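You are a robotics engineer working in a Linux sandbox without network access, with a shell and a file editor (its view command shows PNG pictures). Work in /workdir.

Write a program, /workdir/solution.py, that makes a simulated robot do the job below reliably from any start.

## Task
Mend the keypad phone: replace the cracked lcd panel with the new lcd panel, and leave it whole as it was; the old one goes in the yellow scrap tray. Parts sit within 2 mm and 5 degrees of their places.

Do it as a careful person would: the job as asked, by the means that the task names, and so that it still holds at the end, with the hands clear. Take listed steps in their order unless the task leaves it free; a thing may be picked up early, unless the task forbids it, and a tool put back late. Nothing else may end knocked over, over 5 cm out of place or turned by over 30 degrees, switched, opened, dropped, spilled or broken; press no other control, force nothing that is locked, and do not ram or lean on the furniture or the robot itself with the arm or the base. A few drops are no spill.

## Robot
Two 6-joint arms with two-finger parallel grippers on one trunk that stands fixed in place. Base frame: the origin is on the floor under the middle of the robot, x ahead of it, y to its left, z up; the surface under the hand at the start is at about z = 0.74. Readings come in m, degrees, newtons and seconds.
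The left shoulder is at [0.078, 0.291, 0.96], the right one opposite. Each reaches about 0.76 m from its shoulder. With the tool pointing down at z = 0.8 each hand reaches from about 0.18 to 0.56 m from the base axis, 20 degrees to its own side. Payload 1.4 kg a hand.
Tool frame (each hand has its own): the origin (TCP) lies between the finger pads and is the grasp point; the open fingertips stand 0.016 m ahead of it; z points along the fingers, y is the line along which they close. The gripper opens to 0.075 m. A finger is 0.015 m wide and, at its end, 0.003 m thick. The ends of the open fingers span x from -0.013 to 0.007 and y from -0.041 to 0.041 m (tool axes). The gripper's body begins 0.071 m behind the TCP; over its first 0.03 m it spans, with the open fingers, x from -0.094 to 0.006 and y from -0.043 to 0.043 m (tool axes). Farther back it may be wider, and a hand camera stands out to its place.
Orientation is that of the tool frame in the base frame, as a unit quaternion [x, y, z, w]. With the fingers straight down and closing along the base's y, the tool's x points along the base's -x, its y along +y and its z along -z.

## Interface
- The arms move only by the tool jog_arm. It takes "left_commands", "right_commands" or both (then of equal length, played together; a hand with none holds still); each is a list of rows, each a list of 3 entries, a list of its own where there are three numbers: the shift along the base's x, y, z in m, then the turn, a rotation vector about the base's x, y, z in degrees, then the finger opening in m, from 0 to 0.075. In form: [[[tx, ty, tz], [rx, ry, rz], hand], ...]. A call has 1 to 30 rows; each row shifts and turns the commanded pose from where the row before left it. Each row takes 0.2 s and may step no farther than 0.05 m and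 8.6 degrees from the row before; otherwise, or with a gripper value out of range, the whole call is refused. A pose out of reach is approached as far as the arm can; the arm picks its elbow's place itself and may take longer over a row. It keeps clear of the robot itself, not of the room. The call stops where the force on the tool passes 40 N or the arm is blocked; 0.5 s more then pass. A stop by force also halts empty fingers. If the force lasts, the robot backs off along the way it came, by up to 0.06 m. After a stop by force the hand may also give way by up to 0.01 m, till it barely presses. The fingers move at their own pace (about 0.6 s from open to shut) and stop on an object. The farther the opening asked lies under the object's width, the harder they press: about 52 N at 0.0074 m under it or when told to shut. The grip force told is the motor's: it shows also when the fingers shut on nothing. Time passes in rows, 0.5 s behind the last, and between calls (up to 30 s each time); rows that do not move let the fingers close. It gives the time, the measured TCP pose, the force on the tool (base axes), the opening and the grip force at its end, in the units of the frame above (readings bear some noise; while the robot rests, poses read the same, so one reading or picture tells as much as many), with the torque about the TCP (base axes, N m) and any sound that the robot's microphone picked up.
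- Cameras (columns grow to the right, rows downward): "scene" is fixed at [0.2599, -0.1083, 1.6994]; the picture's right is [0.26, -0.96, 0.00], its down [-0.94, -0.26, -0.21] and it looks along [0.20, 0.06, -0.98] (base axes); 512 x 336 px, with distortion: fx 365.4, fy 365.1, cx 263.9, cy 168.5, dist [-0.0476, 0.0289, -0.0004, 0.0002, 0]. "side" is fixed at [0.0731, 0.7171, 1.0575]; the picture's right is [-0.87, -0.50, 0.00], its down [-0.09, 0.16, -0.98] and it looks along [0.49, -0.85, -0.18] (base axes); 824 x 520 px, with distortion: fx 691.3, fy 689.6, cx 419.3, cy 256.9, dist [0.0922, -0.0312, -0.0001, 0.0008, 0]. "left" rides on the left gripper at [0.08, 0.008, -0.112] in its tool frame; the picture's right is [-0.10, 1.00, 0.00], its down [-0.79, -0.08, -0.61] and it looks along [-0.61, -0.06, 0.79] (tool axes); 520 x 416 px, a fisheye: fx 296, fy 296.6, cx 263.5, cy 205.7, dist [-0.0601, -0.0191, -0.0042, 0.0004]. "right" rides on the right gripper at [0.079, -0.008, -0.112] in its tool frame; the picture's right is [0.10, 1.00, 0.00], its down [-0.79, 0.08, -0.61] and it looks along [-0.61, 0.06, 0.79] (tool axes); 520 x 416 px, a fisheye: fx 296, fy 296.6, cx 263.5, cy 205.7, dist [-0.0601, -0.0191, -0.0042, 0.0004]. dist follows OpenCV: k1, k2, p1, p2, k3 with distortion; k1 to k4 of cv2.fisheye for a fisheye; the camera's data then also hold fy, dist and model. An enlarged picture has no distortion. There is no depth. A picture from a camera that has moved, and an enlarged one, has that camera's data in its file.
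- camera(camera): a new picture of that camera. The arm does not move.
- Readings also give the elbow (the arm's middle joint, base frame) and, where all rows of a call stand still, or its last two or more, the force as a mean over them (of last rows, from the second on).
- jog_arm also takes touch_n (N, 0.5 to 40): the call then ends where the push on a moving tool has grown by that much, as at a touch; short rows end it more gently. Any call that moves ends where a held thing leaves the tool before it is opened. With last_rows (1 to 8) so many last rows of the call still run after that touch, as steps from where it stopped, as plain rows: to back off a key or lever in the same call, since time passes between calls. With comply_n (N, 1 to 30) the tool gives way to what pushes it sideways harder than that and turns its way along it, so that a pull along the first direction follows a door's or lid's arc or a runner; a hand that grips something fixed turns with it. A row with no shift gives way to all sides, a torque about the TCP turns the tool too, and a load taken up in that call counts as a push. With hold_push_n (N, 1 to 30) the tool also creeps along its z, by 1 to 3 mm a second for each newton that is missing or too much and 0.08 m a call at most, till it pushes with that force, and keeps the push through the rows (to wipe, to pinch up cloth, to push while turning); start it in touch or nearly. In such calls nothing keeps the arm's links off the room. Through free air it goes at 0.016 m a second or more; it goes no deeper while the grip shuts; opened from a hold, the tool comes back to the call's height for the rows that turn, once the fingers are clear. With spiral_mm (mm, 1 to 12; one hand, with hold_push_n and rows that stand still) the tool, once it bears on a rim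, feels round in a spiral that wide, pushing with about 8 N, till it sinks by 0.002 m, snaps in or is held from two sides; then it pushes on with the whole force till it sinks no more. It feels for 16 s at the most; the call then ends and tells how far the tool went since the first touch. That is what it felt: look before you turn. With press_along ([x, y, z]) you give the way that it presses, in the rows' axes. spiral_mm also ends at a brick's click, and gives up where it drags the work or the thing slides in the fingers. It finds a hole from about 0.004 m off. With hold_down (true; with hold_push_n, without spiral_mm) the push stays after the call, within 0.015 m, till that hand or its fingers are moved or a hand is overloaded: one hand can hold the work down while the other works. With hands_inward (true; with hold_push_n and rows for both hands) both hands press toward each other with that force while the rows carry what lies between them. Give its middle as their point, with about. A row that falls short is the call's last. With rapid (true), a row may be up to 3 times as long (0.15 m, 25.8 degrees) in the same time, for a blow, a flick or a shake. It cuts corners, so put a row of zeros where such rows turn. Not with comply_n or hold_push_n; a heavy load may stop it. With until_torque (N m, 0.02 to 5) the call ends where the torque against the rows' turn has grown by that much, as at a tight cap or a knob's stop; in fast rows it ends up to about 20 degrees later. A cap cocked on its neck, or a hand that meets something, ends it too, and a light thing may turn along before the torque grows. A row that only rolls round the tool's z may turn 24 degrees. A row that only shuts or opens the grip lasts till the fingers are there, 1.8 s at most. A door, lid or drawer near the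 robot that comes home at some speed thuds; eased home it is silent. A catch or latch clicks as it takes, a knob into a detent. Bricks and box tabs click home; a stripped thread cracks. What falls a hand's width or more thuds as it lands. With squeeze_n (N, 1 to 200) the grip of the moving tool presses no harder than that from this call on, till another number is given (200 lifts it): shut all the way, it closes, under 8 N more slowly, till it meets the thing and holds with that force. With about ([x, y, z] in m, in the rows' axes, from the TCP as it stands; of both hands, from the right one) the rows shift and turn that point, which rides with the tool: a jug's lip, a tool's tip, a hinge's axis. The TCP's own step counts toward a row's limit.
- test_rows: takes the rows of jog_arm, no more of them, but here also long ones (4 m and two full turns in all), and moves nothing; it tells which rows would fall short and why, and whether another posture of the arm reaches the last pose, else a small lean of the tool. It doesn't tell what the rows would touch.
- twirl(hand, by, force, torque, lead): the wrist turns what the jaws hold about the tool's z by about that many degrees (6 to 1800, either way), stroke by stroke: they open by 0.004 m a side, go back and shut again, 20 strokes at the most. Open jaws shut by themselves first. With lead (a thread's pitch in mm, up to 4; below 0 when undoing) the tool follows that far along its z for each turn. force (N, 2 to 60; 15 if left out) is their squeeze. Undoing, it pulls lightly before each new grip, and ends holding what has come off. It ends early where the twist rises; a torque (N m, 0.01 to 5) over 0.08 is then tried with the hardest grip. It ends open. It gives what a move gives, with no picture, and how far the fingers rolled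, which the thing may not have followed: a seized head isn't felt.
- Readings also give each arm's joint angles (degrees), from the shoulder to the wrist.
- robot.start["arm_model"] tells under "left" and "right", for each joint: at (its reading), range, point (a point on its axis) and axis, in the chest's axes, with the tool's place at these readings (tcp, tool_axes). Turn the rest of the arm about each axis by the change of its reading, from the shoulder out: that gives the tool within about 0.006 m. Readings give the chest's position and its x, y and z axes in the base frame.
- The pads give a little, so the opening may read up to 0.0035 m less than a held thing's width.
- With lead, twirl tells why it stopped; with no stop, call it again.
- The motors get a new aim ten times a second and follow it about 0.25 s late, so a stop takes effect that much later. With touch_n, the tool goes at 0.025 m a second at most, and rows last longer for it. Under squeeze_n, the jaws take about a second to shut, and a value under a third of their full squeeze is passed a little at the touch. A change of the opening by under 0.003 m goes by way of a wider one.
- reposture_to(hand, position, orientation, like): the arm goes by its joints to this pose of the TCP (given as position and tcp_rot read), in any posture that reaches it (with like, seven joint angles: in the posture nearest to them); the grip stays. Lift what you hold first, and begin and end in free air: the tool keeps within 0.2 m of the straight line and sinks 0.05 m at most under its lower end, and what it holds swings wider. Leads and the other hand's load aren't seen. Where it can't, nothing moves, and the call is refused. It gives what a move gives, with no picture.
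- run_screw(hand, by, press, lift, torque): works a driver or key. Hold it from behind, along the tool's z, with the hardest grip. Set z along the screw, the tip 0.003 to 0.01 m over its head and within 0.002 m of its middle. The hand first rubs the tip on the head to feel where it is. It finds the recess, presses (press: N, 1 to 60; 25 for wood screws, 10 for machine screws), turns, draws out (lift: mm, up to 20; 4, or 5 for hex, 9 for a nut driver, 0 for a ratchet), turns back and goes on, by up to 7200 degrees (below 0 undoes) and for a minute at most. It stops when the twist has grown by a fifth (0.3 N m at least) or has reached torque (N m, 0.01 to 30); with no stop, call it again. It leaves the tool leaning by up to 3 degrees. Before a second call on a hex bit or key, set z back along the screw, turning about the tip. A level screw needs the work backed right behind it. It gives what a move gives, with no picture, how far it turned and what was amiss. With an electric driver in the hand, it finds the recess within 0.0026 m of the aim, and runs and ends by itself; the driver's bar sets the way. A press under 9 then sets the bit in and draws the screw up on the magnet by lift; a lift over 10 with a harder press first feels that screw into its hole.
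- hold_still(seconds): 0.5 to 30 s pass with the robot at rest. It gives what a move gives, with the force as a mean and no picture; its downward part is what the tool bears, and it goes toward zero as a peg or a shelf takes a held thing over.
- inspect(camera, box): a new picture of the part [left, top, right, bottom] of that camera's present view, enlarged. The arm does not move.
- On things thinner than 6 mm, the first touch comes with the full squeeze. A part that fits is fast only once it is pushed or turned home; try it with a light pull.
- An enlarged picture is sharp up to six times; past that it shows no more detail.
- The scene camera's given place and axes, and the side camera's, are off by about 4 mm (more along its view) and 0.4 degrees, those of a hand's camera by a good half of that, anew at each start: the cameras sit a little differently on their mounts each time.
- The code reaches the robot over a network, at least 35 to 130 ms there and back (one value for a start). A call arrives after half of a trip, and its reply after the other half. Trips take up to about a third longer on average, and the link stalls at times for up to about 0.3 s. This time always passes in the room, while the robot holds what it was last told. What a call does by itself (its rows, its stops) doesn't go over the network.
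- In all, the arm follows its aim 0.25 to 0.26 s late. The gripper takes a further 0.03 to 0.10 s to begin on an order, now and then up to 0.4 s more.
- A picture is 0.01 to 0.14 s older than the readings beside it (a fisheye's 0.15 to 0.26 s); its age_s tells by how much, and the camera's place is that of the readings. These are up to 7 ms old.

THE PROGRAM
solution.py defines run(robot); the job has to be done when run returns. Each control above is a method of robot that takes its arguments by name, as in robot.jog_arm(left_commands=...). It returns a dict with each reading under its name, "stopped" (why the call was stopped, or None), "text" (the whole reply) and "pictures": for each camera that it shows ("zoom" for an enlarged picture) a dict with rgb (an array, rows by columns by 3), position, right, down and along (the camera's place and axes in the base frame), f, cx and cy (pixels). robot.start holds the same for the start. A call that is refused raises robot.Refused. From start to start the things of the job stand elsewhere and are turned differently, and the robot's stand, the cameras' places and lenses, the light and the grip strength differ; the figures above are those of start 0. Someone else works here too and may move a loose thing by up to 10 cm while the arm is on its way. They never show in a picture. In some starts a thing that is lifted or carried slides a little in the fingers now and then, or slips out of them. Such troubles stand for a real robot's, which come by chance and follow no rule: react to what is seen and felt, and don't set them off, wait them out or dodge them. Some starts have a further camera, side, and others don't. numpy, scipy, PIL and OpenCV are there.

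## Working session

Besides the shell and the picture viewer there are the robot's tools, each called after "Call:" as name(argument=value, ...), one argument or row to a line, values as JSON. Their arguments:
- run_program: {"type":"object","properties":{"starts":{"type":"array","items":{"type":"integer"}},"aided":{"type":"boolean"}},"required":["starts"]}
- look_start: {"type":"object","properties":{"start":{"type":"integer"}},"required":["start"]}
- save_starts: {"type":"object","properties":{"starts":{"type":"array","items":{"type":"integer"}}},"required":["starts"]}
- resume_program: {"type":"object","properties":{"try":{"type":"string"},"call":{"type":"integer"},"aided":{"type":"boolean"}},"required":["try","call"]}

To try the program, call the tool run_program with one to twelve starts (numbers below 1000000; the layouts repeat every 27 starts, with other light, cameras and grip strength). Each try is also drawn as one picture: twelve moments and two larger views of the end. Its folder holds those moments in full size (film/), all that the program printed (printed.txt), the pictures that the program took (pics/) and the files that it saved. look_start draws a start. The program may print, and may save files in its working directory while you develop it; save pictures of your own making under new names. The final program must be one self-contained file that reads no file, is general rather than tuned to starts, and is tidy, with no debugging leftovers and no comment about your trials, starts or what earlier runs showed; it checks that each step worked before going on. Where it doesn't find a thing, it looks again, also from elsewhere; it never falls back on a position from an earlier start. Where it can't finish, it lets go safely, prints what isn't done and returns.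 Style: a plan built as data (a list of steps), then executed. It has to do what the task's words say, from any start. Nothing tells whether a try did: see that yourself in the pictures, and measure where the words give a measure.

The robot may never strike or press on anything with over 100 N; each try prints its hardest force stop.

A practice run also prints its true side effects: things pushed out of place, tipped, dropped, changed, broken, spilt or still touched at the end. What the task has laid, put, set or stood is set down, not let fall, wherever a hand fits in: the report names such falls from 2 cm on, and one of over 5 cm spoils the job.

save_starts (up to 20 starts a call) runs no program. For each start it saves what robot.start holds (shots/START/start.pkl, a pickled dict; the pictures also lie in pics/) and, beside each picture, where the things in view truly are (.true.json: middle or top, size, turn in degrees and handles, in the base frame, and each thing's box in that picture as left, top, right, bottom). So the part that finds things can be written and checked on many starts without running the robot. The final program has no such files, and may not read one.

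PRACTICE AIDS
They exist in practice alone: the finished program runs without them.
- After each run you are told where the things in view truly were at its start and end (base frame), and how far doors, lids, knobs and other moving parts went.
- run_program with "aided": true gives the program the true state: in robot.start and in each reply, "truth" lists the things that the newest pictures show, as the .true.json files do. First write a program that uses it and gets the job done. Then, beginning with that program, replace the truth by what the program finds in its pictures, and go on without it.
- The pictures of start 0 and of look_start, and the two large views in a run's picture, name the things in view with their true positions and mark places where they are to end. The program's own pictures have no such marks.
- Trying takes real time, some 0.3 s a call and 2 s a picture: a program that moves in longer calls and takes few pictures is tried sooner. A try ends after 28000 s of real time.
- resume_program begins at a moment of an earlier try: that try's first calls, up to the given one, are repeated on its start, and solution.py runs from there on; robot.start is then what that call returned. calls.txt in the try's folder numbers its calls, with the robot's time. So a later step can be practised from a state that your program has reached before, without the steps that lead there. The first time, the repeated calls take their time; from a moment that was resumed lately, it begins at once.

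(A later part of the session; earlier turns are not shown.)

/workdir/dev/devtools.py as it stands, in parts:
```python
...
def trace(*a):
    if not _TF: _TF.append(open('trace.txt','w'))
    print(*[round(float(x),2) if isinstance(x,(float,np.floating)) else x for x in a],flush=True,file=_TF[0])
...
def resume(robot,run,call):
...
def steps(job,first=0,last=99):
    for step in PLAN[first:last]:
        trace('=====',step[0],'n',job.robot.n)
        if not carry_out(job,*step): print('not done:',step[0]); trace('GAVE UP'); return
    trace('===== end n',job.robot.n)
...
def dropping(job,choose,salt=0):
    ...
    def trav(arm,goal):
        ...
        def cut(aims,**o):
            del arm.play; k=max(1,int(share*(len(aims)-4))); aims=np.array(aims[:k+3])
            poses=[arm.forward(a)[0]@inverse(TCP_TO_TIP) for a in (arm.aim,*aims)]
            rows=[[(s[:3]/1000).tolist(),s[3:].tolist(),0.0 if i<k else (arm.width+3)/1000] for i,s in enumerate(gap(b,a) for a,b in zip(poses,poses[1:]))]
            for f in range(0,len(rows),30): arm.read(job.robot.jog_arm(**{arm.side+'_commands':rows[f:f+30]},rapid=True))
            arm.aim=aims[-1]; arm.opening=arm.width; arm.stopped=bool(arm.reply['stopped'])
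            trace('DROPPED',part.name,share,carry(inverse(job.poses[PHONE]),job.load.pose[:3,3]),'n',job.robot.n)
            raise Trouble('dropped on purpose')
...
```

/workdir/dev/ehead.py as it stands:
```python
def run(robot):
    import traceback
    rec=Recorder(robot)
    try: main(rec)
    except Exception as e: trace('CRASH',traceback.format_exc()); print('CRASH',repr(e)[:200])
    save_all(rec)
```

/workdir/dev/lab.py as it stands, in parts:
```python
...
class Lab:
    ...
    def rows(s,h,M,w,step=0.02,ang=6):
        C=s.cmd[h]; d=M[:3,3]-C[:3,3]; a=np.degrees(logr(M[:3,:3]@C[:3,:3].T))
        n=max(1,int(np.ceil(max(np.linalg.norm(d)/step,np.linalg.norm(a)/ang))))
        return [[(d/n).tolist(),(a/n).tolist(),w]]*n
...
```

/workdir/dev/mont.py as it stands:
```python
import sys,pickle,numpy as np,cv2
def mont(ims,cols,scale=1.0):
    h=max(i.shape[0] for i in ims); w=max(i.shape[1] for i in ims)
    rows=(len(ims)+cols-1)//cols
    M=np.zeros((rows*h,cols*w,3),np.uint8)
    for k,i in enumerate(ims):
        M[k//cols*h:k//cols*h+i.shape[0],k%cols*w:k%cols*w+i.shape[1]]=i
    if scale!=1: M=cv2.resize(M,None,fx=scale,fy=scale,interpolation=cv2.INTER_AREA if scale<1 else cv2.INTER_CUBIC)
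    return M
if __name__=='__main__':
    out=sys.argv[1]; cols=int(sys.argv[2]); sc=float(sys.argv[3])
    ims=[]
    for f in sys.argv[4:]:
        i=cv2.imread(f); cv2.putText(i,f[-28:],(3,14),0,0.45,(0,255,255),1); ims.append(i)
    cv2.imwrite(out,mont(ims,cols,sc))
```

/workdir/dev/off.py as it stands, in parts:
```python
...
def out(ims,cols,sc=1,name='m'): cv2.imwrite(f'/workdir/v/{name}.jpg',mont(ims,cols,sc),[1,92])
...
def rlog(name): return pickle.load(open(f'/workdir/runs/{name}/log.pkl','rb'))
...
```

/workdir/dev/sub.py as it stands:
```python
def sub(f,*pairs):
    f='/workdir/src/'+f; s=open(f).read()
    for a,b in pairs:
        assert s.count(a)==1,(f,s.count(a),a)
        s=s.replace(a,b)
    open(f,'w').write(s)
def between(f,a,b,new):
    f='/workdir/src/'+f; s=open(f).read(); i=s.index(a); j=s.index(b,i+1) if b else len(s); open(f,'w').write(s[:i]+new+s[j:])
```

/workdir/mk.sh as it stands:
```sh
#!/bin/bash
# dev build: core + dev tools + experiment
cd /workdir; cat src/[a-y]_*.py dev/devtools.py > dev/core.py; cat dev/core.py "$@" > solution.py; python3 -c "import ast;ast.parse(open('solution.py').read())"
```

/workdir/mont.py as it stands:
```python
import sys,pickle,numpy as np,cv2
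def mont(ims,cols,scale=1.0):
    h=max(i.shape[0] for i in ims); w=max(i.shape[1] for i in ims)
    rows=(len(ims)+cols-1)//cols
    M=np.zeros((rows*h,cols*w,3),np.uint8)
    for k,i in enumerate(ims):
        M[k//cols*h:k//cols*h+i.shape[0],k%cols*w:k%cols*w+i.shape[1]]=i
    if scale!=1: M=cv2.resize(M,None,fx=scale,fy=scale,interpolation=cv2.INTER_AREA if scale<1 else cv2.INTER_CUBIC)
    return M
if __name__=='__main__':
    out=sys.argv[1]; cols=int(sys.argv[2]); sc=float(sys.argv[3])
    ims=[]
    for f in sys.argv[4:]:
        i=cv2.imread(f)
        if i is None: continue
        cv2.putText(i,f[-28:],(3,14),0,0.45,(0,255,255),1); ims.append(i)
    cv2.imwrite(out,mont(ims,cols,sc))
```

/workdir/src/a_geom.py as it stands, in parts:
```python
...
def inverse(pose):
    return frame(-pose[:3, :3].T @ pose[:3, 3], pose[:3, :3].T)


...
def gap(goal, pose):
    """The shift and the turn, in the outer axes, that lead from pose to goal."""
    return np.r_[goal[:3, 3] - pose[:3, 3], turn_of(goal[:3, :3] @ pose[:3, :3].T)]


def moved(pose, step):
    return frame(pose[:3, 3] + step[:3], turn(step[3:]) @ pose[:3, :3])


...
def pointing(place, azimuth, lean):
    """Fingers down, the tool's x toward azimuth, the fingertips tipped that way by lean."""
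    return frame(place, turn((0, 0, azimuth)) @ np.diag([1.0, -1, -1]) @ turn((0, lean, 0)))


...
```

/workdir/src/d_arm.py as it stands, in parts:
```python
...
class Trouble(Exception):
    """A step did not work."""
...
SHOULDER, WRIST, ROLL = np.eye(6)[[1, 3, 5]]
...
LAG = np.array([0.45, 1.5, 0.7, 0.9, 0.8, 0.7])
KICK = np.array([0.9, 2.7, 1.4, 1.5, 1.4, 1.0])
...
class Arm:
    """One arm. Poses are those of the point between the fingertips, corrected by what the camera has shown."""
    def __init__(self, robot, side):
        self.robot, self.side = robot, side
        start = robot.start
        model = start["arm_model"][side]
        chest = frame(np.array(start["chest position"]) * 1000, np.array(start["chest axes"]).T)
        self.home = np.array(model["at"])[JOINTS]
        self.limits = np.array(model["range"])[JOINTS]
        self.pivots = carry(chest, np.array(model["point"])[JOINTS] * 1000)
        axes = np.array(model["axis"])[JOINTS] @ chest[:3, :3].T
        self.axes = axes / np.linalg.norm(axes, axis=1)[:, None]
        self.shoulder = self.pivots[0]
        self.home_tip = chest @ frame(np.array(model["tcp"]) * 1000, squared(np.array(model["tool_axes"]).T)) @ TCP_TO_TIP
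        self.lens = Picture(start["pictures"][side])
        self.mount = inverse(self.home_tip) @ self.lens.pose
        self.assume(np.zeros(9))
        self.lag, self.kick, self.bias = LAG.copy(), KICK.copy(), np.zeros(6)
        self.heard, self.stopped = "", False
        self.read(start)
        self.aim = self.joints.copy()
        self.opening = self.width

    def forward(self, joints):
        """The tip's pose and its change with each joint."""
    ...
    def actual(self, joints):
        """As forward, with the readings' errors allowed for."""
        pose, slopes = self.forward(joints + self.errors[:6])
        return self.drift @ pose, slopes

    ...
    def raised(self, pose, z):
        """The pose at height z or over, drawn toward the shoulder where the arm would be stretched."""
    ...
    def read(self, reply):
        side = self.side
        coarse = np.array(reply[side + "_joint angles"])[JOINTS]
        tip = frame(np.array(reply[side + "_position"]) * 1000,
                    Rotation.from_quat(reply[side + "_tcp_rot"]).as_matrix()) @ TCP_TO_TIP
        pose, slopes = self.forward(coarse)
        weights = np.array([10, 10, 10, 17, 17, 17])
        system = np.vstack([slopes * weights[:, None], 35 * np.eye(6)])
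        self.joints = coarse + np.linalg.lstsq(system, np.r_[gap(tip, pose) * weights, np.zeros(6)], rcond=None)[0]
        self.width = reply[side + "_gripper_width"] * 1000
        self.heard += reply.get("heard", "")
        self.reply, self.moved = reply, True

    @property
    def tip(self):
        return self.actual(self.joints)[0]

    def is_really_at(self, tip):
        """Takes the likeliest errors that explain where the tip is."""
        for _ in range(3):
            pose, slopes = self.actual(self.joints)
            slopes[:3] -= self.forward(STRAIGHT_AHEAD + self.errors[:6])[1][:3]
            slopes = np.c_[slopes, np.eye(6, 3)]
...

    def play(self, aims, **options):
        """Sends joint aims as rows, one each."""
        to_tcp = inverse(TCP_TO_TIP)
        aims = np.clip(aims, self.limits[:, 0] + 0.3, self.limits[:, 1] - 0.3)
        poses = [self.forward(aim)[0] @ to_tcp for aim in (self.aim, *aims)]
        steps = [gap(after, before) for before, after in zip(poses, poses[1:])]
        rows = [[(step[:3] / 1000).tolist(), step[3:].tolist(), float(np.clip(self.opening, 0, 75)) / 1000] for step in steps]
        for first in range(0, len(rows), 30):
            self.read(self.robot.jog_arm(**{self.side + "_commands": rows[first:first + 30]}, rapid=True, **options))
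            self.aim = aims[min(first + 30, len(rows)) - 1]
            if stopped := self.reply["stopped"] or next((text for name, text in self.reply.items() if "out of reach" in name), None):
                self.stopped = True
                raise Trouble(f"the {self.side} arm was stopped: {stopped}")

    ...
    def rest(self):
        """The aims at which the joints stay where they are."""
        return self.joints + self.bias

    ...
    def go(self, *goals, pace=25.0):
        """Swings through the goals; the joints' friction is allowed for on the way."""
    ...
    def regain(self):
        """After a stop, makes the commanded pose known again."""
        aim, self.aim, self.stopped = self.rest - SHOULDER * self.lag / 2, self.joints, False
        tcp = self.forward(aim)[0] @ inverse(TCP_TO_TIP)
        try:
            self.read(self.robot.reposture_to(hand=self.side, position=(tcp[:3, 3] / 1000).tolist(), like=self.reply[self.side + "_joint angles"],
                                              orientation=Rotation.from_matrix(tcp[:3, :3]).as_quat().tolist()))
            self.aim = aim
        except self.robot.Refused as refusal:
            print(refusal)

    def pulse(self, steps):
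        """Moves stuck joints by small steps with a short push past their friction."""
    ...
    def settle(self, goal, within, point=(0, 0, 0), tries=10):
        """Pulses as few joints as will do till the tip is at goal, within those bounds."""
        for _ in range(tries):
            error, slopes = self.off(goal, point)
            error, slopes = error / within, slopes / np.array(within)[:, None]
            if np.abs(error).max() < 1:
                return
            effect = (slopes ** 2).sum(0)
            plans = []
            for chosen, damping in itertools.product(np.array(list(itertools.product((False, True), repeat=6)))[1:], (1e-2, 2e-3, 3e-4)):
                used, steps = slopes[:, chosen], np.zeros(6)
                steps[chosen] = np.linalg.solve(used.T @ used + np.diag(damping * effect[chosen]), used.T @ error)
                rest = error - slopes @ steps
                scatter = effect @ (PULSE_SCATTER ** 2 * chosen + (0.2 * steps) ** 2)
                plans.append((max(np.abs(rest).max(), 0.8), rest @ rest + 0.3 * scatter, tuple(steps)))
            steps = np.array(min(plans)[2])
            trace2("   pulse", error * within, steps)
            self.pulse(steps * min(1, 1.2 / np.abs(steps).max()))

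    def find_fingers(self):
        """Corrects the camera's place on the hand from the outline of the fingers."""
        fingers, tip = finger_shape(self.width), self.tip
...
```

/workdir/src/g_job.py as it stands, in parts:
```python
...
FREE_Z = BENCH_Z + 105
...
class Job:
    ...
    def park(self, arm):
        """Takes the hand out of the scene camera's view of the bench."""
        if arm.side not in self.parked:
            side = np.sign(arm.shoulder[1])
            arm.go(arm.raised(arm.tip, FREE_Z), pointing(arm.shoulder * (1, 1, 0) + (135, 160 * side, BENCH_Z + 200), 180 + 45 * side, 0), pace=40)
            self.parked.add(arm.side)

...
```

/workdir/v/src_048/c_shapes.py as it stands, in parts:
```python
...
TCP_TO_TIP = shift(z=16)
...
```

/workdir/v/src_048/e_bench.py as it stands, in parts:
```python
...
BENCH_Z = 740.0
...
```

```bash
cd /workdir && cat dev/off.py | head -60; cat > dev/tq.py <<'E'
from off import *
import io
def series(run,side='left'):
    d=rlog(run); L=d['log']; base=min(d['states'])
    class R: start=d['start']
    arm=Arm(R,side); out=[]
    for i,(n,kw,r) in enumerate(L):
        c=i+1+base
        if n not in('jog_arm',) or side+'_commands' not in kw: continue
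        # state stored just before the next call
        if c not in d['states']: continue
        a=pickle.loads(d['states'][c])['arms'][side=='right']
        q=a['joints']; J=arm.forward(q)[1]
        tcp=arm.forward(q)[0]@inverse(TCP_TO_TIP); tip=arm.forward(q)[0]
        F=np.array(r[side+'_contact_force']); M=np.array(r[side+'_moment'])*1000+np.cross(tcp[:3,3]-tip[:3,3],F)
        tau=np.degrees(J[:3].T@F)+J[3:].T@M
        out.append(np.r_[c,q,a['aim']-q,tau,bool(r['stopped'])])
    return np.array(out),arm
if __name__=='__main__':
    S,arm=series(sys.argv[1])
    for j in range(6):
        m=S[:,0]<int(sys.argv[2])
        A=np.c_[S[m,7+j],np.ones(m.sum())]; k=np.linalg.lstsq(A,S[m,13+j],rcond=None)[0]
        print(j,'k',k,'res',np.std(S[m,13+j]-A@k),'in deg',np.std(S[m,13+j]-A@k)/abs(k[0]))
E
cd dev && python3 tq.py 048_start8 86; python3 tq.py 047_start27 500;  python3 tq.py 047_start28 500
```

```text
import sys,pickle,json,glob
sys.path.insert(0,'/workdir/dev'); sys.path.insert(0,'/workdir')
from core import *
from mont import mont
def start(s): return pickle.load(open(f'/workdir/shots/{s}/start.pkl','rb'))
def things(s):
    th={}
    for f in glob.glob(f'/workdir/shots/{s}/pics/*.true.json'):
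        for t in json.load(open(f))['things']: th[t['name']]=t
    return th
def log(run):
    g=sorted(glob.glob(f'/workdir/runs/{run}*/log.pkl')); return pickle.load(open(g[0],'rb'))
def pic(d):
    p=Picture.__new__(Picture); p.__dict__.update(d); p.rgb=p.rgb.astype(np.float32); return p
def snaps(run): return {k:pic(v) for k,v in log(run)['snaps'].items()}
def ortho(p,M,z,xr,yr,res=0.1,gain=1,tick=5,label=''):
    "view of the plane z of the frame M; columns along +y, rows along +x"
    X,Y=np.meshgrid(np.arange(xr[0],xr[1],res),np.arange(yr[0],yr[1],res),indexing='ij')
    u=p.project(carry(M,np.c_[X.ravel(),Y.ravel(),np.full(X.size,z)])).reshape(*X.shape,2).astype(np.float32)
    im=cv2.remap(p.rgb[...,::-1].astype(np.uint8),u[...,0],u[...,1],cv2.INTER_CUBIC)
    if gain!=1: im=(255*(im/255.)**(1/gain)).astype(np.uint8)
    im=np.ascontiguousarray(im); st=max(1,tick//5)
    for y in range(int(np.ceil(yr[0])),int(yr[1])):
        if y%st: continue
        c=int(round((y-yr[0])/res)); cv2.line(im,(c,0),(c,12 if y%tick==0 else 5),(0,255,255),1)
        if y%tick==0: cv2.putText(im,str(y),(c-8,24),0,.38,(0,255,255),1)
    for x in range(int(np.ceil(xr[0])),int(xr[1])):
        if x%st: continue
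        c=int(round((x-xr[0])/res)); cv2.line(im,(0,c),(12 if x%tick==0 else 5,c),(0,255,255),1)
        if x%tick==0: cv2.putText(im,str(x),(14,c+4),0,.38,(0,255,255),1)
    if label: cv2.putText(im,label,(40,im.shape[0]-8),0,.5,(255,0,255),1)
    return im
def draw(p,P,col=(0,255,0),sc=2,im=None,gain=1):
    if im is None:
        im=cv2.resize(p.rgb[...,::-1].astype(np.uint8),None,fx=sc,fy=sc,interpolation=cv2.INTER_CUBIC)
        if gain!=1: im=(255*(im/255.)**(1/gain)).astype(np.uint8)
    for u in p.project(P):
        if np.abs(u).max()<5000: cv2.circle(im,tuple(np.round(((u+.5)*sc-.5)*16).astype(int)),18,col,-1,cv2.LINE_AA,4)
    return im
def out(ims,cols,sc=1,name='m'): cv2.imwrite(f'/workdir/v/{name}.jpg',mont(ims,cols,sc),[1,92])
F0=shift(530,92,740)
from scipy.optimize import least_squares
def shapefit(S,Ms,model,s0,free,rngs=(8,5,3,2,2),blocks=lambda k:(),refine=(),own=lambda s:()):
    "S: name->Picture, Ms: name->pose of the model. Fits shape parameters (and poses named in refine)."
    s=dict(s0); Ms=dict(Ms); groups=sorted(set(refine.values())) if refine else []
    for rng in rngs:
        obs={}
        for k,M in Ms.items():
            p=S[k]; o=model(s).at(M); eye=p.pose[:3,3]; sight=eye-o.points
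            facing=(sight*o.outward).sum(1)/np.linalg.norm(sight,axis=1); u=p.project(o.points)
            bl=list(blocks(k))+[(M,a,b) for a,b in own(s)]+(hand_blocks(p.tip,getattr(p,'width',75)) if hasattr(p,'tip') else [])
            ok=(facing<o.slack)&p.holds(u,6)&~screened(eye,o.points,bl)
            t=p.project(o.points+0.05*o.along)-u; n=t[:,::-1]*(1,-1)/(np.linalg.norm(t,axis=1)[:,None]+1e-9)
            off,st=find_edges(p,u,n,rng); ok&=st>2.5
            obs[k]=((u+n*off[:,None])[ok],n[ok],ok)
        def res(x):
            t=dict(s); t.update(zip(free,x)); P=model(t).points; r=[]
            for k,M in Ms.items():
                e,n,ok=obs[k]
                if k in refine: i=groups.index(refine[k]); M=M@nudged(x[len(free)+6*i:len(free)+6*i+6])
0 k [-341.93   61.20] res 313.2607039333824 in deg 0.916150103417911
1 k [-469.31  -13.85] res 529.485509455093 in deg 1.1282262664219265
2 k [438.14  -3.33] res 526.0959026974846 in deg 1.2007488853433583
3 k [-719.61   10.43] res 539.7837383238186 in deg 0.7501086277885489
4 k [-41.86 -36.15] res 126.33106021600858 in deg 3.018144130280396
5 k [-119.21  -28.17] res 115.87263441279111 in deg 0.9719944272950612
0 k [149.62   0.80] res 248.68307485256747 in deg 1.662082483175798
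1 k [-500.42  -53.43] res 460.43437102501474 in deg 0.9200989068352544
2 k [-313.89   32.79] res 538.8752378667364 in deg 1.716781735037618
3 k [-68.88 116.88] res 511.87841581946594 in deg 7.4313931313615695
4 k [-148.61  -15.02] res 105.48395878798759 in deg 0.7097832310163205
5 k [-114.43   -4.13] res 89.4343206719155 in deg 0.7815436667142734
0 k [-30.40  43.05] res 289.2661280984411 in deg 9.515070869025863
1 k [-572.99 -104.49] res 471.8575270824467 in deg 0.8235057765333867
2 k [-401.55   26.45] res 596.8174980001547 in deg 1.486286384256553
3 k [-158.39  150.34] res 538.7214015649313 in deg 3.4011724453356655
4 k [-270.57  -38.62] res 120.92068566457813 in deg 0.4469098940230803
5 k [-88.53 -29.86] res 94.24701983180816 in deg 1.0645470403462811
```

```bash
cd /workdir/dev && cat > tq2.py <<'E'
from tq import *
for run in sys.argv[1:]:
    d=rlog(run); L=d['log']; base=min(d['states'])
    class R: start=d['start']
    arm=Arm(R,'left'); rows=[]
    for i,(n,kw,r) in enumerate(L):
        c=i+1+base
        if n=='reposture_to' and kw['hand']=='left': rows.append((c,None)); continue
        if n!='jog_arm' or 'left_commands' not in kw or c not in d['states']: continue
        a=pickle.loads(d['states'][c])['arms'][0]; q=a['joints']
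        if len(kw['left_commands'])<6 or r['stopped']: continue
        A,B=arm.forward(a['aim'])[0],arm.forward(q)[0]
        if a['aim'][1]-q[1]>2.5: continue
        u=B[:3,3]-arm.pivots[1]; w=B[:3,3]+(0,0,180)-arm.pivots[1]; w/=np.linalg.norm(w)
        e=a['aim']-q
        # radial offset of the wrist from the elbow alone
        rows.append((c,e[2],q[2]))
    s=''
    for lo in range(0,len(L),100):
        v=[x[1] for x in rows if lo<=x[0]<lo+100 and x[1] is not None]
        s+=' %s%s'%('%.2f'%np.mean(v) if v else '-','R'*sum(1 for x in rows if lo<=x[0]<lo+100 and x[1] is None))
    print(run,s)
E
python3 tq2.py $(ls ../runs | grep "^04[78]")
```

```text
047_start27  -0.19 -0.25 0.14 0.05
047_start28  -0.10 -0.20 -0.12 -0.76
047_start29  -0.19 -0.55 -0.99 -1.14
047_start30  -0.10 -0.74 -0.29 -0.01
047_start31  -0.30 -0.44 -0.58
047_start32  -0.20 0.20 0.26
047_start33  -0.26 -0.02 -0.50 -0.60
047_start34  -0.45 -0.57 -0.28 0.18
048_start11  -0.19 -0.82 -0.51 -0.53
048_start14  -0.03 -0.19 0.03 0.26 -0.06 0.09 -0.22
048_start16  0.10 -0.34 0.28 0.02 -0.35R
048_start19  -0.29 -0.48 -0.28 -0.06 0.03
048_start23  0.35 0.31 0.22
048_start8  0.08 0.41 0.48 0.25 1.20 0.75 -0.35R -0.03 0.19R 0.02 -0.27R
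```

```bash
cd /workdir && cat > dev/e21t.py <<'E'
def centre(arm,aim):
    qs=[]
    for s in (1,-1,1,-1):
        d=s*np.array([2,3,-3,3,3,3])
        arm.play([*np.linspace(arm.aim,aim+d,4)[1:],aim+d,*np.linspace(aim+d,aim,10),aim]); qs.append(arm.joints)
    return np.mean(qs,0)
def probe(job,arm,tag):
    arm.go(arm.raised(arm.tip,FREE_Z),pointing((430,arm.shoulder[1]*0.6,BENCH_Z+130),180,0))
    aim=arm.joints.copy()
    a=centre(arm,aim)
    tcp=arm.forward(aim)[0]@inverse(TCP_TO_TIP)
    arm.read(job.robot.reposture_to(hand=arm.side,position=(tcp[:3,3]/1000).tolist(),like=arm.reply[arm.side+'_joint angles'],orientation=Rotation.from_matrix(tcp[:3,:3]).as_quat().tolist()))
    b=centre(arm,aim)
    print(tag,arm.side,'before',a-aim,'after',b-aim,'drift',gap(arm.forward(a)[0],arm.forward(b)[0]))
E
cat > dev/e21.py <<'E'
def main(robot):
    job=robot.job=Job(robot); steps(job,0,9)
    probe(job,job.arms[0],'end'); job.parked.discard('left'); job.park(job.arms[0]); probe(job,job.arms[1],'end')
E
cat > dev/e22.py <<'E'
def main(robot):
    job=robot.job=Job(robot); job.park(job.arms[1])
    probe(job,job.arms[0],'start'); job.parked.discard('left'); job.park(job.arms[0]); probe(job,job.arms[1],'start')
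E
./mk.sh dev/ehead.py dev/e21t.py dev/e22.py
```

```text
(no output)
```

Call:
run_program(
  starts=[8,29],
)

```text
start 8: the program ran to its end; ended at 73 s after 22 calls; force stops 0; side effects: none; picture: runs/050_start8/film.png
truly, at the start (base frame, m): new lcd panel middle [0.422, -0.123, 0.742], turned -74.0 degrees; front housing middle [0.53, 0.042, 0.768], turned -90.0 degrees; rear housing middle [0.53, 0.042, 0.772], turned -90.0 degrees; red back cover middle [0.53, 0.042, 0.777], turned -90.0 degrees; scrap tray top [0.602, -0.131, 0.744], turned -60.0 degrees; purple cell middle [0.455, -0.283, 0.772], turned 98.0 degrees; purple cell middle [0.455, -0.333, 0.772], turned 145.0 degrees; purple cell middle [0.505, -0.283, 0.772], turned -90.0 degrees; purple cell middle [0.505, -0.333, 0.772], turned -43.0 degrees; purple cell middle [0.455, -0.383, 0.772], turned -168.0 degrees; yellow scrap tray middle [0.602, -0.131, 0.752], turned -60.0 degrees; purple cell middle [0.505, -0.383, 0.772], turned 4.0 degrees; purple cell middle [0.455, -0.433, 0.772], turned -121.0 degrees; purple cell middle [0.505, -0.433, 0.772], turned 51.0 degrees; blue control board middle [0.59, -0.358, 0.755], turned -92.0 degrees
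truly, at the end (base frame, m): new lcd panel middle [0.422, -0.123, 0.742], turned -74.0 degrees; front housing middle [0.53, 0.042, 0.768], turned -90.0 degrees; rear housing middle [0.53, 0.042, 0.772], turned -90.0 degrees; red back cover middle [0.53, 0.042, 0.777], turned -90.0 degrees; scrap tray top [0.602, -0.131, 0.744], turned -60.0 degrees; purple cell middle [0.455, -0.283, 0.772], turned 98.0 degrees; purple cell middle [0.505, -0.283, 0.772], turned -90.0 degrees; purple cell middle [0.455, -0.333, 0.772], turned 145.0 degrees; purple cell middle [0.505, -0.333, 0.772], turned -43.0 degrees; yellow scrap tray middle [0.602, -0.131, 0.752], turned -60.0 degrees; purple cell middle [0.455, -0.383, 0.772], turned -168.0 degrees; purple cell middle [0.505, -0.383, 0.772], turned 4.0 degrees; blue control board middle [0.59, -0.358, 0.755], turned -92.0 degrees; purple cell middle [0.455, -0.433, 0.772], turned -121.0 degrees; purple cell middle [0.505, -0.433, 0.772], turned 51.0 degrees; grey top plate middle [0.68, -0.358, 0.752], turned -88.0 degrees
start left before [-0.06  0.18  0.42 -0.15 -0.05 -0.02] after [-0.06  0.12  0.27 -0.12 -0.01 -0.11] drift [-0.77  0.02 -0.94  0.01  0.18  0.09]
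start right before [-0.05  0.18  0.24 -0.05  0.03  0.06] after [-0.01  0.12  0.41 -0.19 -0.01 -0.02] drift [ 0.28 -0.23  0.31 -0.05  0.02 -0.12]

start 29: the program ran to its end; ended at 74 s after 22 calls; force stops 0; side effects: none; picture: runs/050_start29/film.png
truly, at the start (base frame, m): new lcd panel middle [0.456, -0.069, 0.742], turned -82.0 degrees; front housing middle [0.53, 0.142, 0.768], turned -90.0 degrees; rear housing middle [0.53, 0.142, 0.772], turned -90.0 degrees; red back cover middle [0.53, 0.142, 0.777], turned -90.0 degrees; scrap tray top [0.584, -0.059, 0.744], turned -77.0 degrees; purple cell middle [0.455, -0.183, 0.772], turned 98.0 degrees; purple cell middle [0.455, -0.233, 0.772], turned 145.0 degrees; purple cell middle [0.505, -0.183, 0.772], turned -90.0 degrees; purple cell middle [0.505, -0.233, 0.772], turned -43.0 degrees; purple cell middle [0.455, -0.283, 0.772], turned -168.0 degrees; purple cell middle [0.505, -0.283, 0.772], turned 4.0 degrees; purple cell middle [0.455, -0.333, 0.772], turned -121.0 degrees; yellow scrap tray middle [0.584, -0.059, 0.752], turned -77.0 degrees; purple cell middle [0.505, -0.333, 0.772], turned 51.0 degrees; blue control board middle [0.59, -0.258, 0.755], turned -92.0 degrees
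truly, at the end (base frame, m): new lcd panel middle [0.456, -0.069, 0.742], turned -82.0 degrees; front housing middle [0.53, 0.142, 0.768], turned -90.0 degrees; rear housing middle [0.53, 0.142, 0.772], turned -90.0 degrees; red back cover middle [0.53, 0.142, 0.777], turned -90.0 degrees; scrap tray top [0.584, -0.059, 0.744], turned -77.0 degrees; purple cell middle [0.455, -0.183, 0.772], turned 98.0 degrees; purple cell middle [0.455, -0.233, 0.772], turned 145.0 degrees; purple cell middle [0.505, -0.183, 0.772], turned -90.0 degrees; purple cell middle [0.505, -0.233, 0.772], turned -43.0 degrees; purple cell middle [0.455, -0.283, 0.772], turned -168.0 degrees; purple cell middle [0.505, -0.283, 0.772], turned 4.0 degrees; purple cell middle [0.455, -0.333, 0.772], turned -121.0 degrees; purple cell middle [0.505, -0.333, 0.772], turned 51.0 degrees; blue control board middle [0.59, -0.258, 0.755], turned -92.0 degrees; yellow scrap tray middle [0.584, -0.059, 0.752], turned -77.0 degrees; grey top plate middle [0.68, -0.258, 0.752], turned -88.0 degrees
start left before [0.10 0.28 0.25 0.01 0.23 0.10] after [ 0.06  0.18  0.43 -0.18  0.13 -0.01] drift [-0.10 -0.03  0.12  0.13  0.08  0.06]
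start right before [ 0.05  0.41  0.22 -0.04  0.12 -0.02] after [ 0.01  0.13  0.26  0.02  0.03 -0.01] drift [-0.03 -0.03 -1.68 -0.14  0.15  0.05]
```

```bash
cd /workdir && grep -a "=====" runs/047_start29/trace.txt | tail -2; cat > dev/e23.py <<'E'
def main(robot):
    job=resume(robot,RUN,CALL); job.arms[0].opening=job.arms[0].width
    probe(job,job.arms[0],'end'); job.parked.discard('left'); job.park(job.arms[0]); probe(job,job.arms[1],'end')
E
sed -n 1,12p runs/048_start8/calls.txt >/dev/null; echo "RUN,CALL='048_start8',523" > dev/k.py; ./mk.sh dev/ehead.py dev/e21t.py dev/k.py dev/e23.py
```

```text
===== draw the hands clear n 318
===== end n 319
```

Call:
resume_program(
  try="048_start8",
  call=523,
)

```text
start 8: the program ran to its end; ended at 744 s after 21 calls; force stops 0; side effects: none; picture: runs/051_start8/film.png
truly, at the start (base frame, m): new lcd panel middle [0.422, -0.123, 0.742], turned -74.0 degrees; front housing middle [0.53, 0.042, 0.768], turned -90.0 degrees; rear housing middle [0.53, 0.042, 0.772], turned -90.0 degrees; red back cover middle [0.53, 0.042, 0.777], turned -90.0 degrees; scrap tray top [0.602, -0.131, 0.744], turned -60.0 degrees; purple cell middle [0.455, -0.283, 0.772], turned 98.0 degrees; purple cell middle [0.455, -0.333, 0.772], turned 145.0 degrees; purple cell middle [0.505, -0.283, 0.772], turned -90.0 degrees; purple cell middle [0.505, -0.333, 0.772], turned -43.0 degrees; purple cell middle [0.455, -0.383, 0.772], turned -168.0 degrees; yellow scrap tray middle [0.602, -0.131, 0.752], turned -60.0 degrees; purple cell middle [0.505, -0.383, 0.772], turned 4.0 degrees; purple cell middle [0.455, -0.433, 0.772], turned -121.0 degrees; purple cell middle [0.505, -0.433, 0.772], turned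 51.0 degrees; blue control board middle [0.59, -0.358, 0.755], turned -92.0 degrees
truly, at the end (base frame, m): new lcd panel middle [0.534, 0.019, 0.768], turned -90.0 degrees; green main board middle [0.393, -0.01, 0.741], turned -102.0 degrees; tiny loudspeaker middle [0.386, -0.047, 0.743], turned -102.0 degrees; camera module middle [0.39, -0.029, 0.744], turned -102.0 degrees; white flat battery middle [0.383, 0.143, 0.749], turned -90.0 degrees; front housing middle [0.53, 0.042, 0.768], turned -90.0 degrees; rear housing middle [0.384, 0.123, 0.745], turned -90.0 degrees; red back cover middle [0.315, 0.159, 0.743], turned -90.0 degrees; cracked lcd panel middle [0.596, -0.13, 0.746], turned -161.0 degrees; scrap tray top [0.602, -0.131, 0.744], turned -60.0 degrees; purple cell middle [0.455, -0.283, 0.772], turned 98.0 degrees; purple cell middle [0.505, -0.283, 0.772], turned -90.0 degrees; purple cell middle [0.455, -0.333, 0.772], turned 145.0 degrees; purple cell middle [0.505, -0.333, 0.772], turned -43.0 degrees; purple cell middle [0.455, -0.383, 0.772], turned -168.0 degrees; yellow scrap tray middle [0.602, -0.131, 0.752], turned -60.0 degrees
end left before [ 0.09  0.49  0.43 -0.62  0.22  0.02] after [-0.01  0.13  0.38 -0.04  0.04 -0.05] drift [ 1.59 -0.60 -3.08  0.13 -0.22 -0.04]
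end right before [-0.09  0.04 -0.01  0.18 -0.13 -0.07] after [-0.06  0.16  0.25 -0.16  0.05 -0.16] drift [-0.06  0.45  2.00  0.18  0.01 -0.13]
```

```bash
cd /workdir && cat > dev/e24.py <<'E'
def sync(job,arm,aim):
    tcp=arm.forward(aim)[0]@inverse(TCP_TO_TIP)
    arm.read(job.robot.reposture_to(hand=arm.side,position=(tcp[:3,3]/1000).tolist(),like=arm.reply[arm.side+'_joint angles'],orientation=Rotation.from_matrix(tcp[:3,:3]).as_quat().tolist())); arm.aim=aim
def main(robot):
    job=robot.job=Job(robot); job.park(job.arms[1]); arm=job.arms[0]; rng=np.random.default_rng(0)
    arm.go(arm.raised(arm.tip,FREE_Z),pointing((430,arm.shoulder[1]*0.6,BENCH_Z+130),180,0))
    aim=arm.joints.copy(); sync(job,arm,aim); a=centre(arm,aim)
    def rep(tag):
        b=centre(arm,aim); print(tag,gap(arm.forward(b)[0],arm.forward(a)[0]))
    rep('nothing')
    for k in range(8): arm.read(robot.jog_arm(left_commands=[[[0,0.00004,0],[0,0,0.004],0.075]]*30,rapid=True))
    rep('tiny rows: expect y 9.6, rz 0.96')
    sync(job,arm,aim); rep('synced')
    for k in range(40): arm.pulse(rng.choice([-1,0,1],6)*rng.uniform(0.1,0.6,6)); arm.kick=KICK.copy(); arm.bias=np.zeros(6)
    rep('40 pulses')
    sync(job,arm,aim); rep('synced')
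    far=pointing((530,42,BENCH_Z+90),180,10)
    for k in range(6): arm.go(far); arm.go(pointing((350,300,BENCH_Z+130),200,0))
    arm.go(arm.actual(aim)[0]); rep('swings')
    sync(job,arm,aim); rep('synced')
    arm.go(far)
    for k in range(40): arm.pulse(rng.choice([-1,0,1],6)*rng.uniform(0.1,0.6,6)); arm.kick=KICK.copy(); arm.bias=np.zeros(6)
    print(arm.joints); arm.go(arm.actual(aim)[0]); rep('far pulses')
E
./mk.sh dev/ehead.py dev/e21t.py dev/e24.py
```

```text
(no output)
```

Call:
run_program(
  starts=[8],
)

```text
start 8: the program ran to its end; ended at 323 s after 145 calls; force stops 0; side effects: none; picture: runs/052_start8/film.png
truly, at the start (base frame, m): new lcd panel middle [0.422, -0.123, 0.742], turned -74.0 degrees; front housing middle [0.53, 0.042, 0.768], turned -90.0 degrees; rear housing middle [0.53, 0.042, 0.772], turned -90.0 degrees; red back cover middle [0.53, 0.042, 0.777], turned -90.0 degrees; scrap tray top [0.602, -0.131, 0.744], turned -60.0 degrees; purple cell middle [0.455, -0.283, 0.772], turned 98.0 degrees; purple cell middle [0.455, -0.333, 0.772], turned 145.0 degrees; purple cell middle [0.505, -0.283, 0.772], turned -90.0 degrees; purple cell middle [0.505, -0.333, 0.772], turned -43.0 degrees; purple cell middle [0.455, -0.383, 0.772], turned -168.0 degrees; yellow scrap tray middle [0.602, -0.131, 0.752], turned -60.0 degrees; purple cell middle [0.505, -0.383, 0.772], turned 4.0 degrees; purple cell middle [0.455, -0.433, 0.772], turned -121.0 degrees; purple cell middle [0.505, -0.433, 0.772], turned 51.0 degrees; blue control board middle [0.59, -0.358, 0.755], turned -92.0 degrees
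truly, at the end (base frame, m): new lcd panel middle [0.422, -0.123, 0.742], turned -74.0 degrees; front housing middle [0.53, 0.042, 0.768], turned -90.0 degrees; rear housing middle [0.53, 0.042, 0.772], turned -90.0 degrees; red back cover middle [0.53, 0.042, 0.777], turned -90.0 degrees; scrap tray top [0.602, -0.131, 0.744], turned -60.0 degrees; purple cell middle [0.455, -0.433, 0.772], turned -121.0 degrees; purple cell middle [0.455, -0.383, 0.772], turned -168.0 degrees; purple cell middle [0.455, -0.333, 0.772], turned 145.0 degrees; purple cell middle [0.505, -0.433, 0.772], turned 51.0 degrees; purple cell middle [0.455, -0.283, 0.772], turned 98.0 degrees; purple cell middle [0.505, -0.383, 0.772], turned 4.0 degrees; yellow scrap tray middle [0.602, -0.131, 0.752], turned -60.0 degrees; purple cell middle [0.505, -0.333, 0.772], turned -43.0 degrees; power bank base middle [0.515, -0.553, 0.794], turned -90.0 degrees; purple cell middle [0.505, -0.283, 0.772], turned -90.0 degrees; leaflet middle [0.812, 0.019, 0.873], turned -92.0 degrees
nothing [ 0.18  0.36  0.01  0.12 -0.03  0.03]
tiny rows: expect y 9.6, rz 0.96 [-0.07  0.46 -1.44  0.15  0.02 -0.07]
synced [ 0.30 -0.26 -0.34  0.10  0.07  0.01]
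40 pulses [-0.41  0.58 -1.48  0.07  0.22  0.01]
synced [-0.24  0.11 -0.30  0.16  0.05  0.03]
swings [-0.29 -0.63 -0.24  0.11 -0.01 -0.06]
synced [ 0.45 -0.19  0.85  0.14 -0.05  0.03]
[23.90 70.56 41.70 81.82 86.38 24.29]
far pulses [ 0.11  0.09 -1.19  0.14  0.13  0.01]
```

```bash
cd /workdir && python3 - <<'E'
s=open('dev/e24.py').read()
s=s[:s.index("    rep('nothing')")]+'''    for d,r,n in ((0.06,0.006,8),(0.14,0.014,8),(0.26,0.04,4),(0.44,0.06,4),(0.56,0.14,3),(1.04,0.26,2)):
        for k in range(n): arm.read(robot.jog_arm(left_commands=[[[0,d/1000,0],[0,0,r],0.075]]*30,rapid=True))
        b=centre(arm,aim); e=gap(arm.forward(b)[0],arm.forward(a)[0]); print(d,r,'per row %.3f %.4f'%(e[1]/n/30,e[5]/n/30))
        sync(job,arm,aim)
'''
open('dev/e25.py','w').write(s)
E
./mk.sh dev/ehead.py dev/e21t.py dev/e25.py
```

```text
(no output)
```

Call:
run_program(
  starts=[8],
)

```text
start 8: the program ran to its end; ended at 305 s after 66 calls; force stops 0; side effects: none; picture: runs/053_start8/film.png
truly, at the start (base frame, m): new lcd panel middle [0.422, -0.123, 0.742], turned -74.0 degrees; front housing middle [0.53, 0.042, 0.768], turned -90.0 degrees; rear housing middle [0.53, 0.042, 0.772], turned -90.0 degrees; red back cover middle [0.53, 0.042, 0.777], turned -90.0 degrees; scrap tray top [0.602, -0.131, 0.744], turned -60.0 degrees; purple cell middle [0.455, -0.283, 0.772], turned 98.0 degrees; purple cell middle [0.455, -0.333, 0.772], turned 145.0 degrees; purple cell middle [0.505, -0.283, 0.772], turned -90.0 degrees; purple cell middle [0.505, -0.333, 0.772], turned -43.0 degrees; purple cell middle [0.455, -0.383, 0.772], turned -168.0 degrees; yellow scrap tray middle [0.602, -0.131, 0.752], turned -60.0 degrees; purple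 cell middle [0.505, -0.383, 0.772], turned 4.0 degrees; purple cell middle [0.455, -0.433, 0.772], turned -121.0 degrees; purple cell middle [0.505, -0.433, 0.772], turned 51.0 degrees; blue control board middle [0.59, -0.358, 0.755], turned -92.0 degrees
truly, at the end (base frame, m): new lcd panel middle [0.422, -0.123, 0.742], turned -74.0 degrees; front housing middle [0.53, 0.042, 0.768], turned -90.0 degrees; rear housing middle [0.53, 0.042, 0.772], turned -90.0 degrees; red back cover middle [0.53, 0.042, 0.777], turned -90.0 degrees; scrap tray top [0.602, -0.131, 0.744], turned -60.0 degrees; purple cell middle [0.455, -0.433, 0.772], turned -121.0 degrees; purple cell middle [0.455, -0.383, 0.772], turned -168.0 degrees; purple cell middle [0.455, -0.333, 0.772], turned 145.0 degrees; purple cell middle [0.505, -0.433, 0.772], turned 51.0 degrees; purple cell middle [0.455, -0.283, 0.772], turned 98.0 degrees; purple cell middle [0.505, -0.383, 0.772], turned 4.0 degrees; yellow scrap tray middle [0.602, -0.131, 0.752], turned -60.0 degrees; purple cell middle [0.505, -0.333, 0.772], turned -43.0 degrees; power bank base middle [0.515, -0.553, 0.794], turned -90.0 degrees; purple cell middle [0.505, -0.283, 0.772], turned -90.0 degrees; leaflet middle [0.812, 0.019, 0.873], turned -92.0 degrees
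0.06 0.006 per row 0.101 0.0100
0.14 0.014 per row 0.099 0.0101
0.26 0.04 per row 0.303 0.0399
0.44 0.06 per row 0.401 0.0596
0.56 0.14 per row 0.596 0.1390
1.04 0.26 per row 0.996 0.2588
```

```bash
cd /workdir && sq() { sed 's/  */ /g; s/\[ /[/g'; }; sed -n '268,346p' runs/048_start8/trace.txt | grep -a "direct\|relay\|PICK\|TIDY\|SET\|FIT\|held\|lined" | sq | cut -c1-170; cd dev; cat > kk.py <<'E'
from off import *
for run in sys.argv[1:]:
    d=rlog(run); K=np.array([pickle.loads(v)['arms'][0]['kick']/KICK for k,v in d['states'].items()]); B=np.array([pickle.loads(v)['arms'][0]['bias']/LAG for k,v in d['states'].items()])
    print(run,'kick med',np.median(K,0),'max',K.max(0),'bias max',np.abs(B).max(0))
E
python3 kk.py $(ls ../runs | grep "^047") | sq
```

```text
SET DOWN new panel [320.00 10.00 740.00] n 526
 load new panel 0.99 91 w 33.8 moved [-0.03 0.02 0.88 2.77 2.64 -0.09] held [0.06 0.95 0.53 -5.18 0.72 0.33]
TIDY new panel [-206.83 -42.92 5.01] [-0.35 -0.93 -135.86] merit 2.0 left (270, 5) crowding 0 n 540
PICK new panel left (270, 5) n 540
 lined [1.86 0.00 0.88 -0.05 0.38 0.08] n 546
 load new panel 0.98 90 w 34.1 moved [-0.04 0.13 0.15 0.01 0.11 -0.00] held [0.07 2.02 0.91 -4.58 0.07 0.02]
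SET DOWN new panel [320.00 10.00 740.00] n 551
 load new panel 0.98 90 w 34.1 moved [-0.00 0.01 0.01 0.07 -0.05 0.01] held [0.07 2.03 0.90 -4.57 -0.02 0.02]
direct 1.95 left (270, 9)
PICK new panel left (270, 9) n 559
 lined [0.93 0.44 0.96 -0.02 0.66 0.01] n 567
 load new panel 0.99 91 w 34.1 moved [-0.04 0.19 0.31 -0.07 0.22 -0.10] held [0.10 1.06 1.10 -8.32 0.11 0.18]
FIT new panel n 572
 load new panel 0.9 83 w 34.1 moved [-0.00 -0.05 0.14 -0.04 -0.18 -0.08] held [0.11 1.11 0.97 -8.28 0.28 0.27]
 lined [0.04 0.49 0.36 0.26 0.04 0.12] n 580
 load new panel 0.98 90 w 34.1 moved [0.01 -0.01 0.10 -1.40 -0.08 0.00] held [0.10 1.10 0.89 -6.88 0.36 0.24]
 load new panel 0.96 88 w 34.1 moved [-0.01 -0.02 0.07 -0.51 0.26 0.02] held [0.11 1.11 0.83 -6.37 0.10 0.19]
 lined [2.43 -6.94 -9.79 1.83 0.72 0.03] n 597
 [call 602] stopped in row 2 (left hand): the held thing left the tool; the commanded pose is now the measured one None
TROUBLE fit the new panel the left arm was stopped: stopped in row 2 (left hand): the held thing left the tool; the commanded pose is now the measured one n 602
TIDY new panel [11.15 -26.84 28.81] [-4.86 -2.67 -5.46] merit 1.9 left (270, 13) crowding 0 n 616
PICK new panel left (270, 13) n 616
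 lined [-0.04 -0.72 0.55 0.22 0.91 0.00] n 628
 load new panel 0.9 81 w 33.9 moved [-0.09 -0.03 0.28 -0.39 -0.14 -0.15] held [0.09 -1.17 1.38 -11.92 0.34 -0.00]
SET DOWN new panel [320.00 10.00 740.00] n 636
 load new panel 0.95 88 w 34.1 moved [0.30 -0.35 -0.14 -4.10 -2.01 0.31] held [0.08 -1.52 1.61 -16.25 1.80 -0.29]
direct -1.03 left (270, 9)
PICK new panel left (270, 9) n 653
 load new panel 0.99 89 w 33.8 moved [0.12 -0.00 0.14 -0.14 -0.01 -0.03] held [0.08 -2.14 1.33 -9.42 0.11 -0.06]
FIT new panel n 667
 load new panel 0.92 83 w 33.8 moved [-0.02 -0.06 0.16 -0.14 -0.04 -0.07] held [0.10 -2.08 1.17 -9.28 0.15 0.02]
 lined [0.48 0.41 -0.90 0.51 0.05 -0.05] n 674
047_start27 kick med [0.79 1.10 0.97 0.91 0.79 0.97] max [1.15 1.21 1.23 1.08 1.00 1.05] bias max [0.49 0.41 0.69 0.67 0.20 0.36]
047_start28 kick med [0.92 1.20 0.97 0.70 0.98 1.37] max [1.24 1.33 1.32 1.02 1.08 1.68] bias max [0.58 0.57 0.77 0.44 0.20 0.45]
047_start29 kick med [0.88 1.12 0.98 0.57 1.06 1.19] max [1.22 1.38 2.00 1.00 1.20 1.40] bias max [0.74 0.35 1.00 1.00 0.32 0.46]
047_start30 kick med [1.07 1.08 1.40 0.70 0.79 1.26] max [1.43 1.35 1.76 1.06 1.00 1.63] bias max [0.54 0.73 1.00 0.48 0.16 0.37]
047_start31 kick med [1.03 1.11 0.79 0.67 0.84 1.44] max [1.44 1.27 1.02 1.02 1.01 1.59] bias max [0.33 0.39 1.00 0.50 0.13 0.23]
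047_start32 kick med [1.10 1.09 0.78 0.69 0.89 1.14] max [1.36 1.28 1.71 1.03 1.02 1.38] bias max [0.67 0.85 1.00 0.58 0.22 0.17]
047_start33 kick med [0.87 1.00 1.12 0.79 0.73 1.38] max [1.22 1.30 1.51 1.11 1.00 1.77] bias max [0.41 0.68 1.00 0.94 0.27 0.47]
047_start34 kick med [0.97 1.18 1.00 0.69 1.04 1.13] max [1.42 1.35 1.20 1.01 1.12 1.48] bias max [0.50 0.53 1.00 0.80 0.27 0.30]
```

```bash
cd /workdir && python3 - <<'E'
import sys; sys.path.insert(0,'dev')
from sub import *
between('d_arm.py','    def play(self','    @property\n    def rest','''    def tcp(self, joints):
        return self.forward(joints)[0] @ inverse(TCP_TO_TIP)

    def play(self, aims, **options):
        """Sends joint aims as rows, one each. The robot takes rows to 0.1 mm and 0.01 degrees; the next row makes up the rest."""
        aims = np.clip(aims, self.limits[:, 0] + 0.3, self.limits[:, 1] - 0.3)
        for first in range(0, len(aims), 30):
            rows, pose = [], self.commanded
            for aim in aims[first:first + 30]:
                step = gap(self.tcp(aim), pose)
                step = np.r_[step[:3].round(1), step[3:].round(2)]
                rows.append([(step[:3] / 1000).tolist(), step[3:].tolist(), float(np.clip(self.opening, 0, 75)) / 1000])
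                pose = moved(pose, step)
            self.read(self.robot.jog_arm(**{self.side + "_commands": rows}, rapid=True, **options))
            self.aim, self.commanded = aim, pose
            if stopped := self.reply["stopped"] or next((text for name, text in self.reply.items() if "out of reach" in name), None):
                self.stopped = True
                raise Trouble(f"the {self.side} arm was stopped: {stopped}")

''')
sub('d_arm.py',('''        self.aim = self.joints.copy()
''','''        self.aim, self.commanded = self.joints, self.tcp(self.joints)
'''),
('''        aim, self.aim, self.stopped = self.rest - SHOULDER * self.lag / 2, self.joints, False
        tcp = self.forward(aim)[0] @ inverse(TCP_TO_TIP)
''','''        self.aim, self.commanded, self.stopped = self.joints, self.tcp(self.joints), False
        aim = self.rest - SHOULDER * self.lag / 2
        tcp = self.tcp(aim)
'''),('''            self.aim = aim
        except''','''            self.aim, self.commanded = aim, tcp
        except'''),
('''within those bounds."""
        for _ in range(tries):
''','''within those bounds."""
        kick, bias = self.kick, self.bias
        for _ in range(tries):
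'''),
('''            self.pulse(steps * min(1, 1.2 / np.abs(steps).max()))
''','''            self.pulse(steps * min(1, 1.2 / np.abs(steps).max()))
        if (self.kick > 1.8 * KICK).any():  # something is in the way, so the pulses told nothing about friction
            self.kick, self.bias = (kick + KICK) / 2, bias / 2
'''))
s=open('dev/devtools.py').read()
a=s.index("            poses=[arm.forward(a)"); b=s.index("            trace('DROPPED'")
s=s[:a]+'''            rows=[]; pose=arm.commanded
            for i,aim in enumerate(aims):
                st=gap(arm.tcp(aim),pose); st=np.r_[st[:3].round(1),st[3:].round(2)]; pose=moved(pose,st)
                rows.append([(st[:3]/1000).tolist(),st[3:].tolist(),0.0 if i<k else (arm.width+3)/1000])
            for f in range(0,len(rows),30):
                arm.read(job.robot.jog_arm(**{arm.side+'_commands':rows[f:f+30]},rapid=True))
                if arm.reply['stopped']: break
            arm.aim=aims[-1]; arm.commanded=pose; arm.opening=arm.width; arm.stopped=bool(arm.reply['stopped'])
'''+s[b:]
open('dev/devtools.py','w').write(s)
E
./mk.sh dev/ehead.py dev/all.py
```

```text
(no output)
```

Call:
run_program(
  starts=[39],
)

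```text
start 39: the program ran to its end; ended at 456 s after 315 calls; force stops 0; side effects: none; picture: runs/054_start39/film.png
truly, at the start (base frame, m): new lcd panel middle [0.47, -0.089, 0.742], turned -102.0 degrees; front housing middle [0.53, 0.142, 0.768], turned -90.0 degrees; rear housing middle [0.53, 0.142, 0.772], turned -90.0 degrees; red back cover middle [0.53, 0.142, 0.777], turned -90.0 degrees; scrap tray top [0.604, -0.053, 0.744], turned -97.0 degrees; purple cell middle [0.455, -0.183, 0.772], turned 98.0 degrees; purple cell middle [0.455, -0.233, 0.772], turned 145.0 degrees; purple cell middle [0.505, -0.183, 0.772], turned -90.0 degrees; purple cell middle [0.455, -0.283, 0.772], turned -168.0 degrees; purple cell middle [0.505, -0.233, 0.772], turned -43.0 degrees; purple cell middle [0.455, -0.333, 0.772], turned -121.0 degrees; purple cell middle [0.505, -0.283, 0.772], turned 4.0 degrees; purple cell middle [0.505, -0.333, 0.772], turned 51.0 degrees; yellow scrap tray middle [0.604, -0.053, 0.752], turned -97.0 degrees; blue control board middle [0.59, -0.258, 0.755], turned -92.0 degrees
truly, at the end (base frame, m): new lcd panel middle [0.53, 0.118, 0.767], turned -90.0 degrees; front housing middle [0.53, 0.142, 0.768], turned -90.0 degrees; rear housing middle [0.53, 0.142, 0.772], turned -90.0 degrees; red back cover middle [0.53, 0.142, 0.777], turned -90.0 degrees; cracked lcd panel middle [0.599, -0.061, 0.746], turned -156.0 degrees; scrap tray top [0.604, -0.053, 0.744], turned -97.0 degrees; purple cell middle [0.455, -0.333, 0.772], turned -121.0 degrees; purple cell middle [0.455, -0.283, 0.772], turned -168.0 degrees; power bank base middle [0.515, -0.453, 0.794], turned -90.0 degrees; purple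 cell middle [0.505, -0.333, 0.772], turned 51.0 degrees; purple cell middle [0.455, -0.233, 0.772], turned 145.0 degrees; purple cell middle [0.505, -0.283, 0.772], turned 4.0 degrees; purple cell middle [0.455, -0.183, 0.772], turned 98.0 degrees; purple cell middle [0.505, -0.233, 0.772], turned -43.0 degrees
fit the new panel: the new panel is not where it was
```

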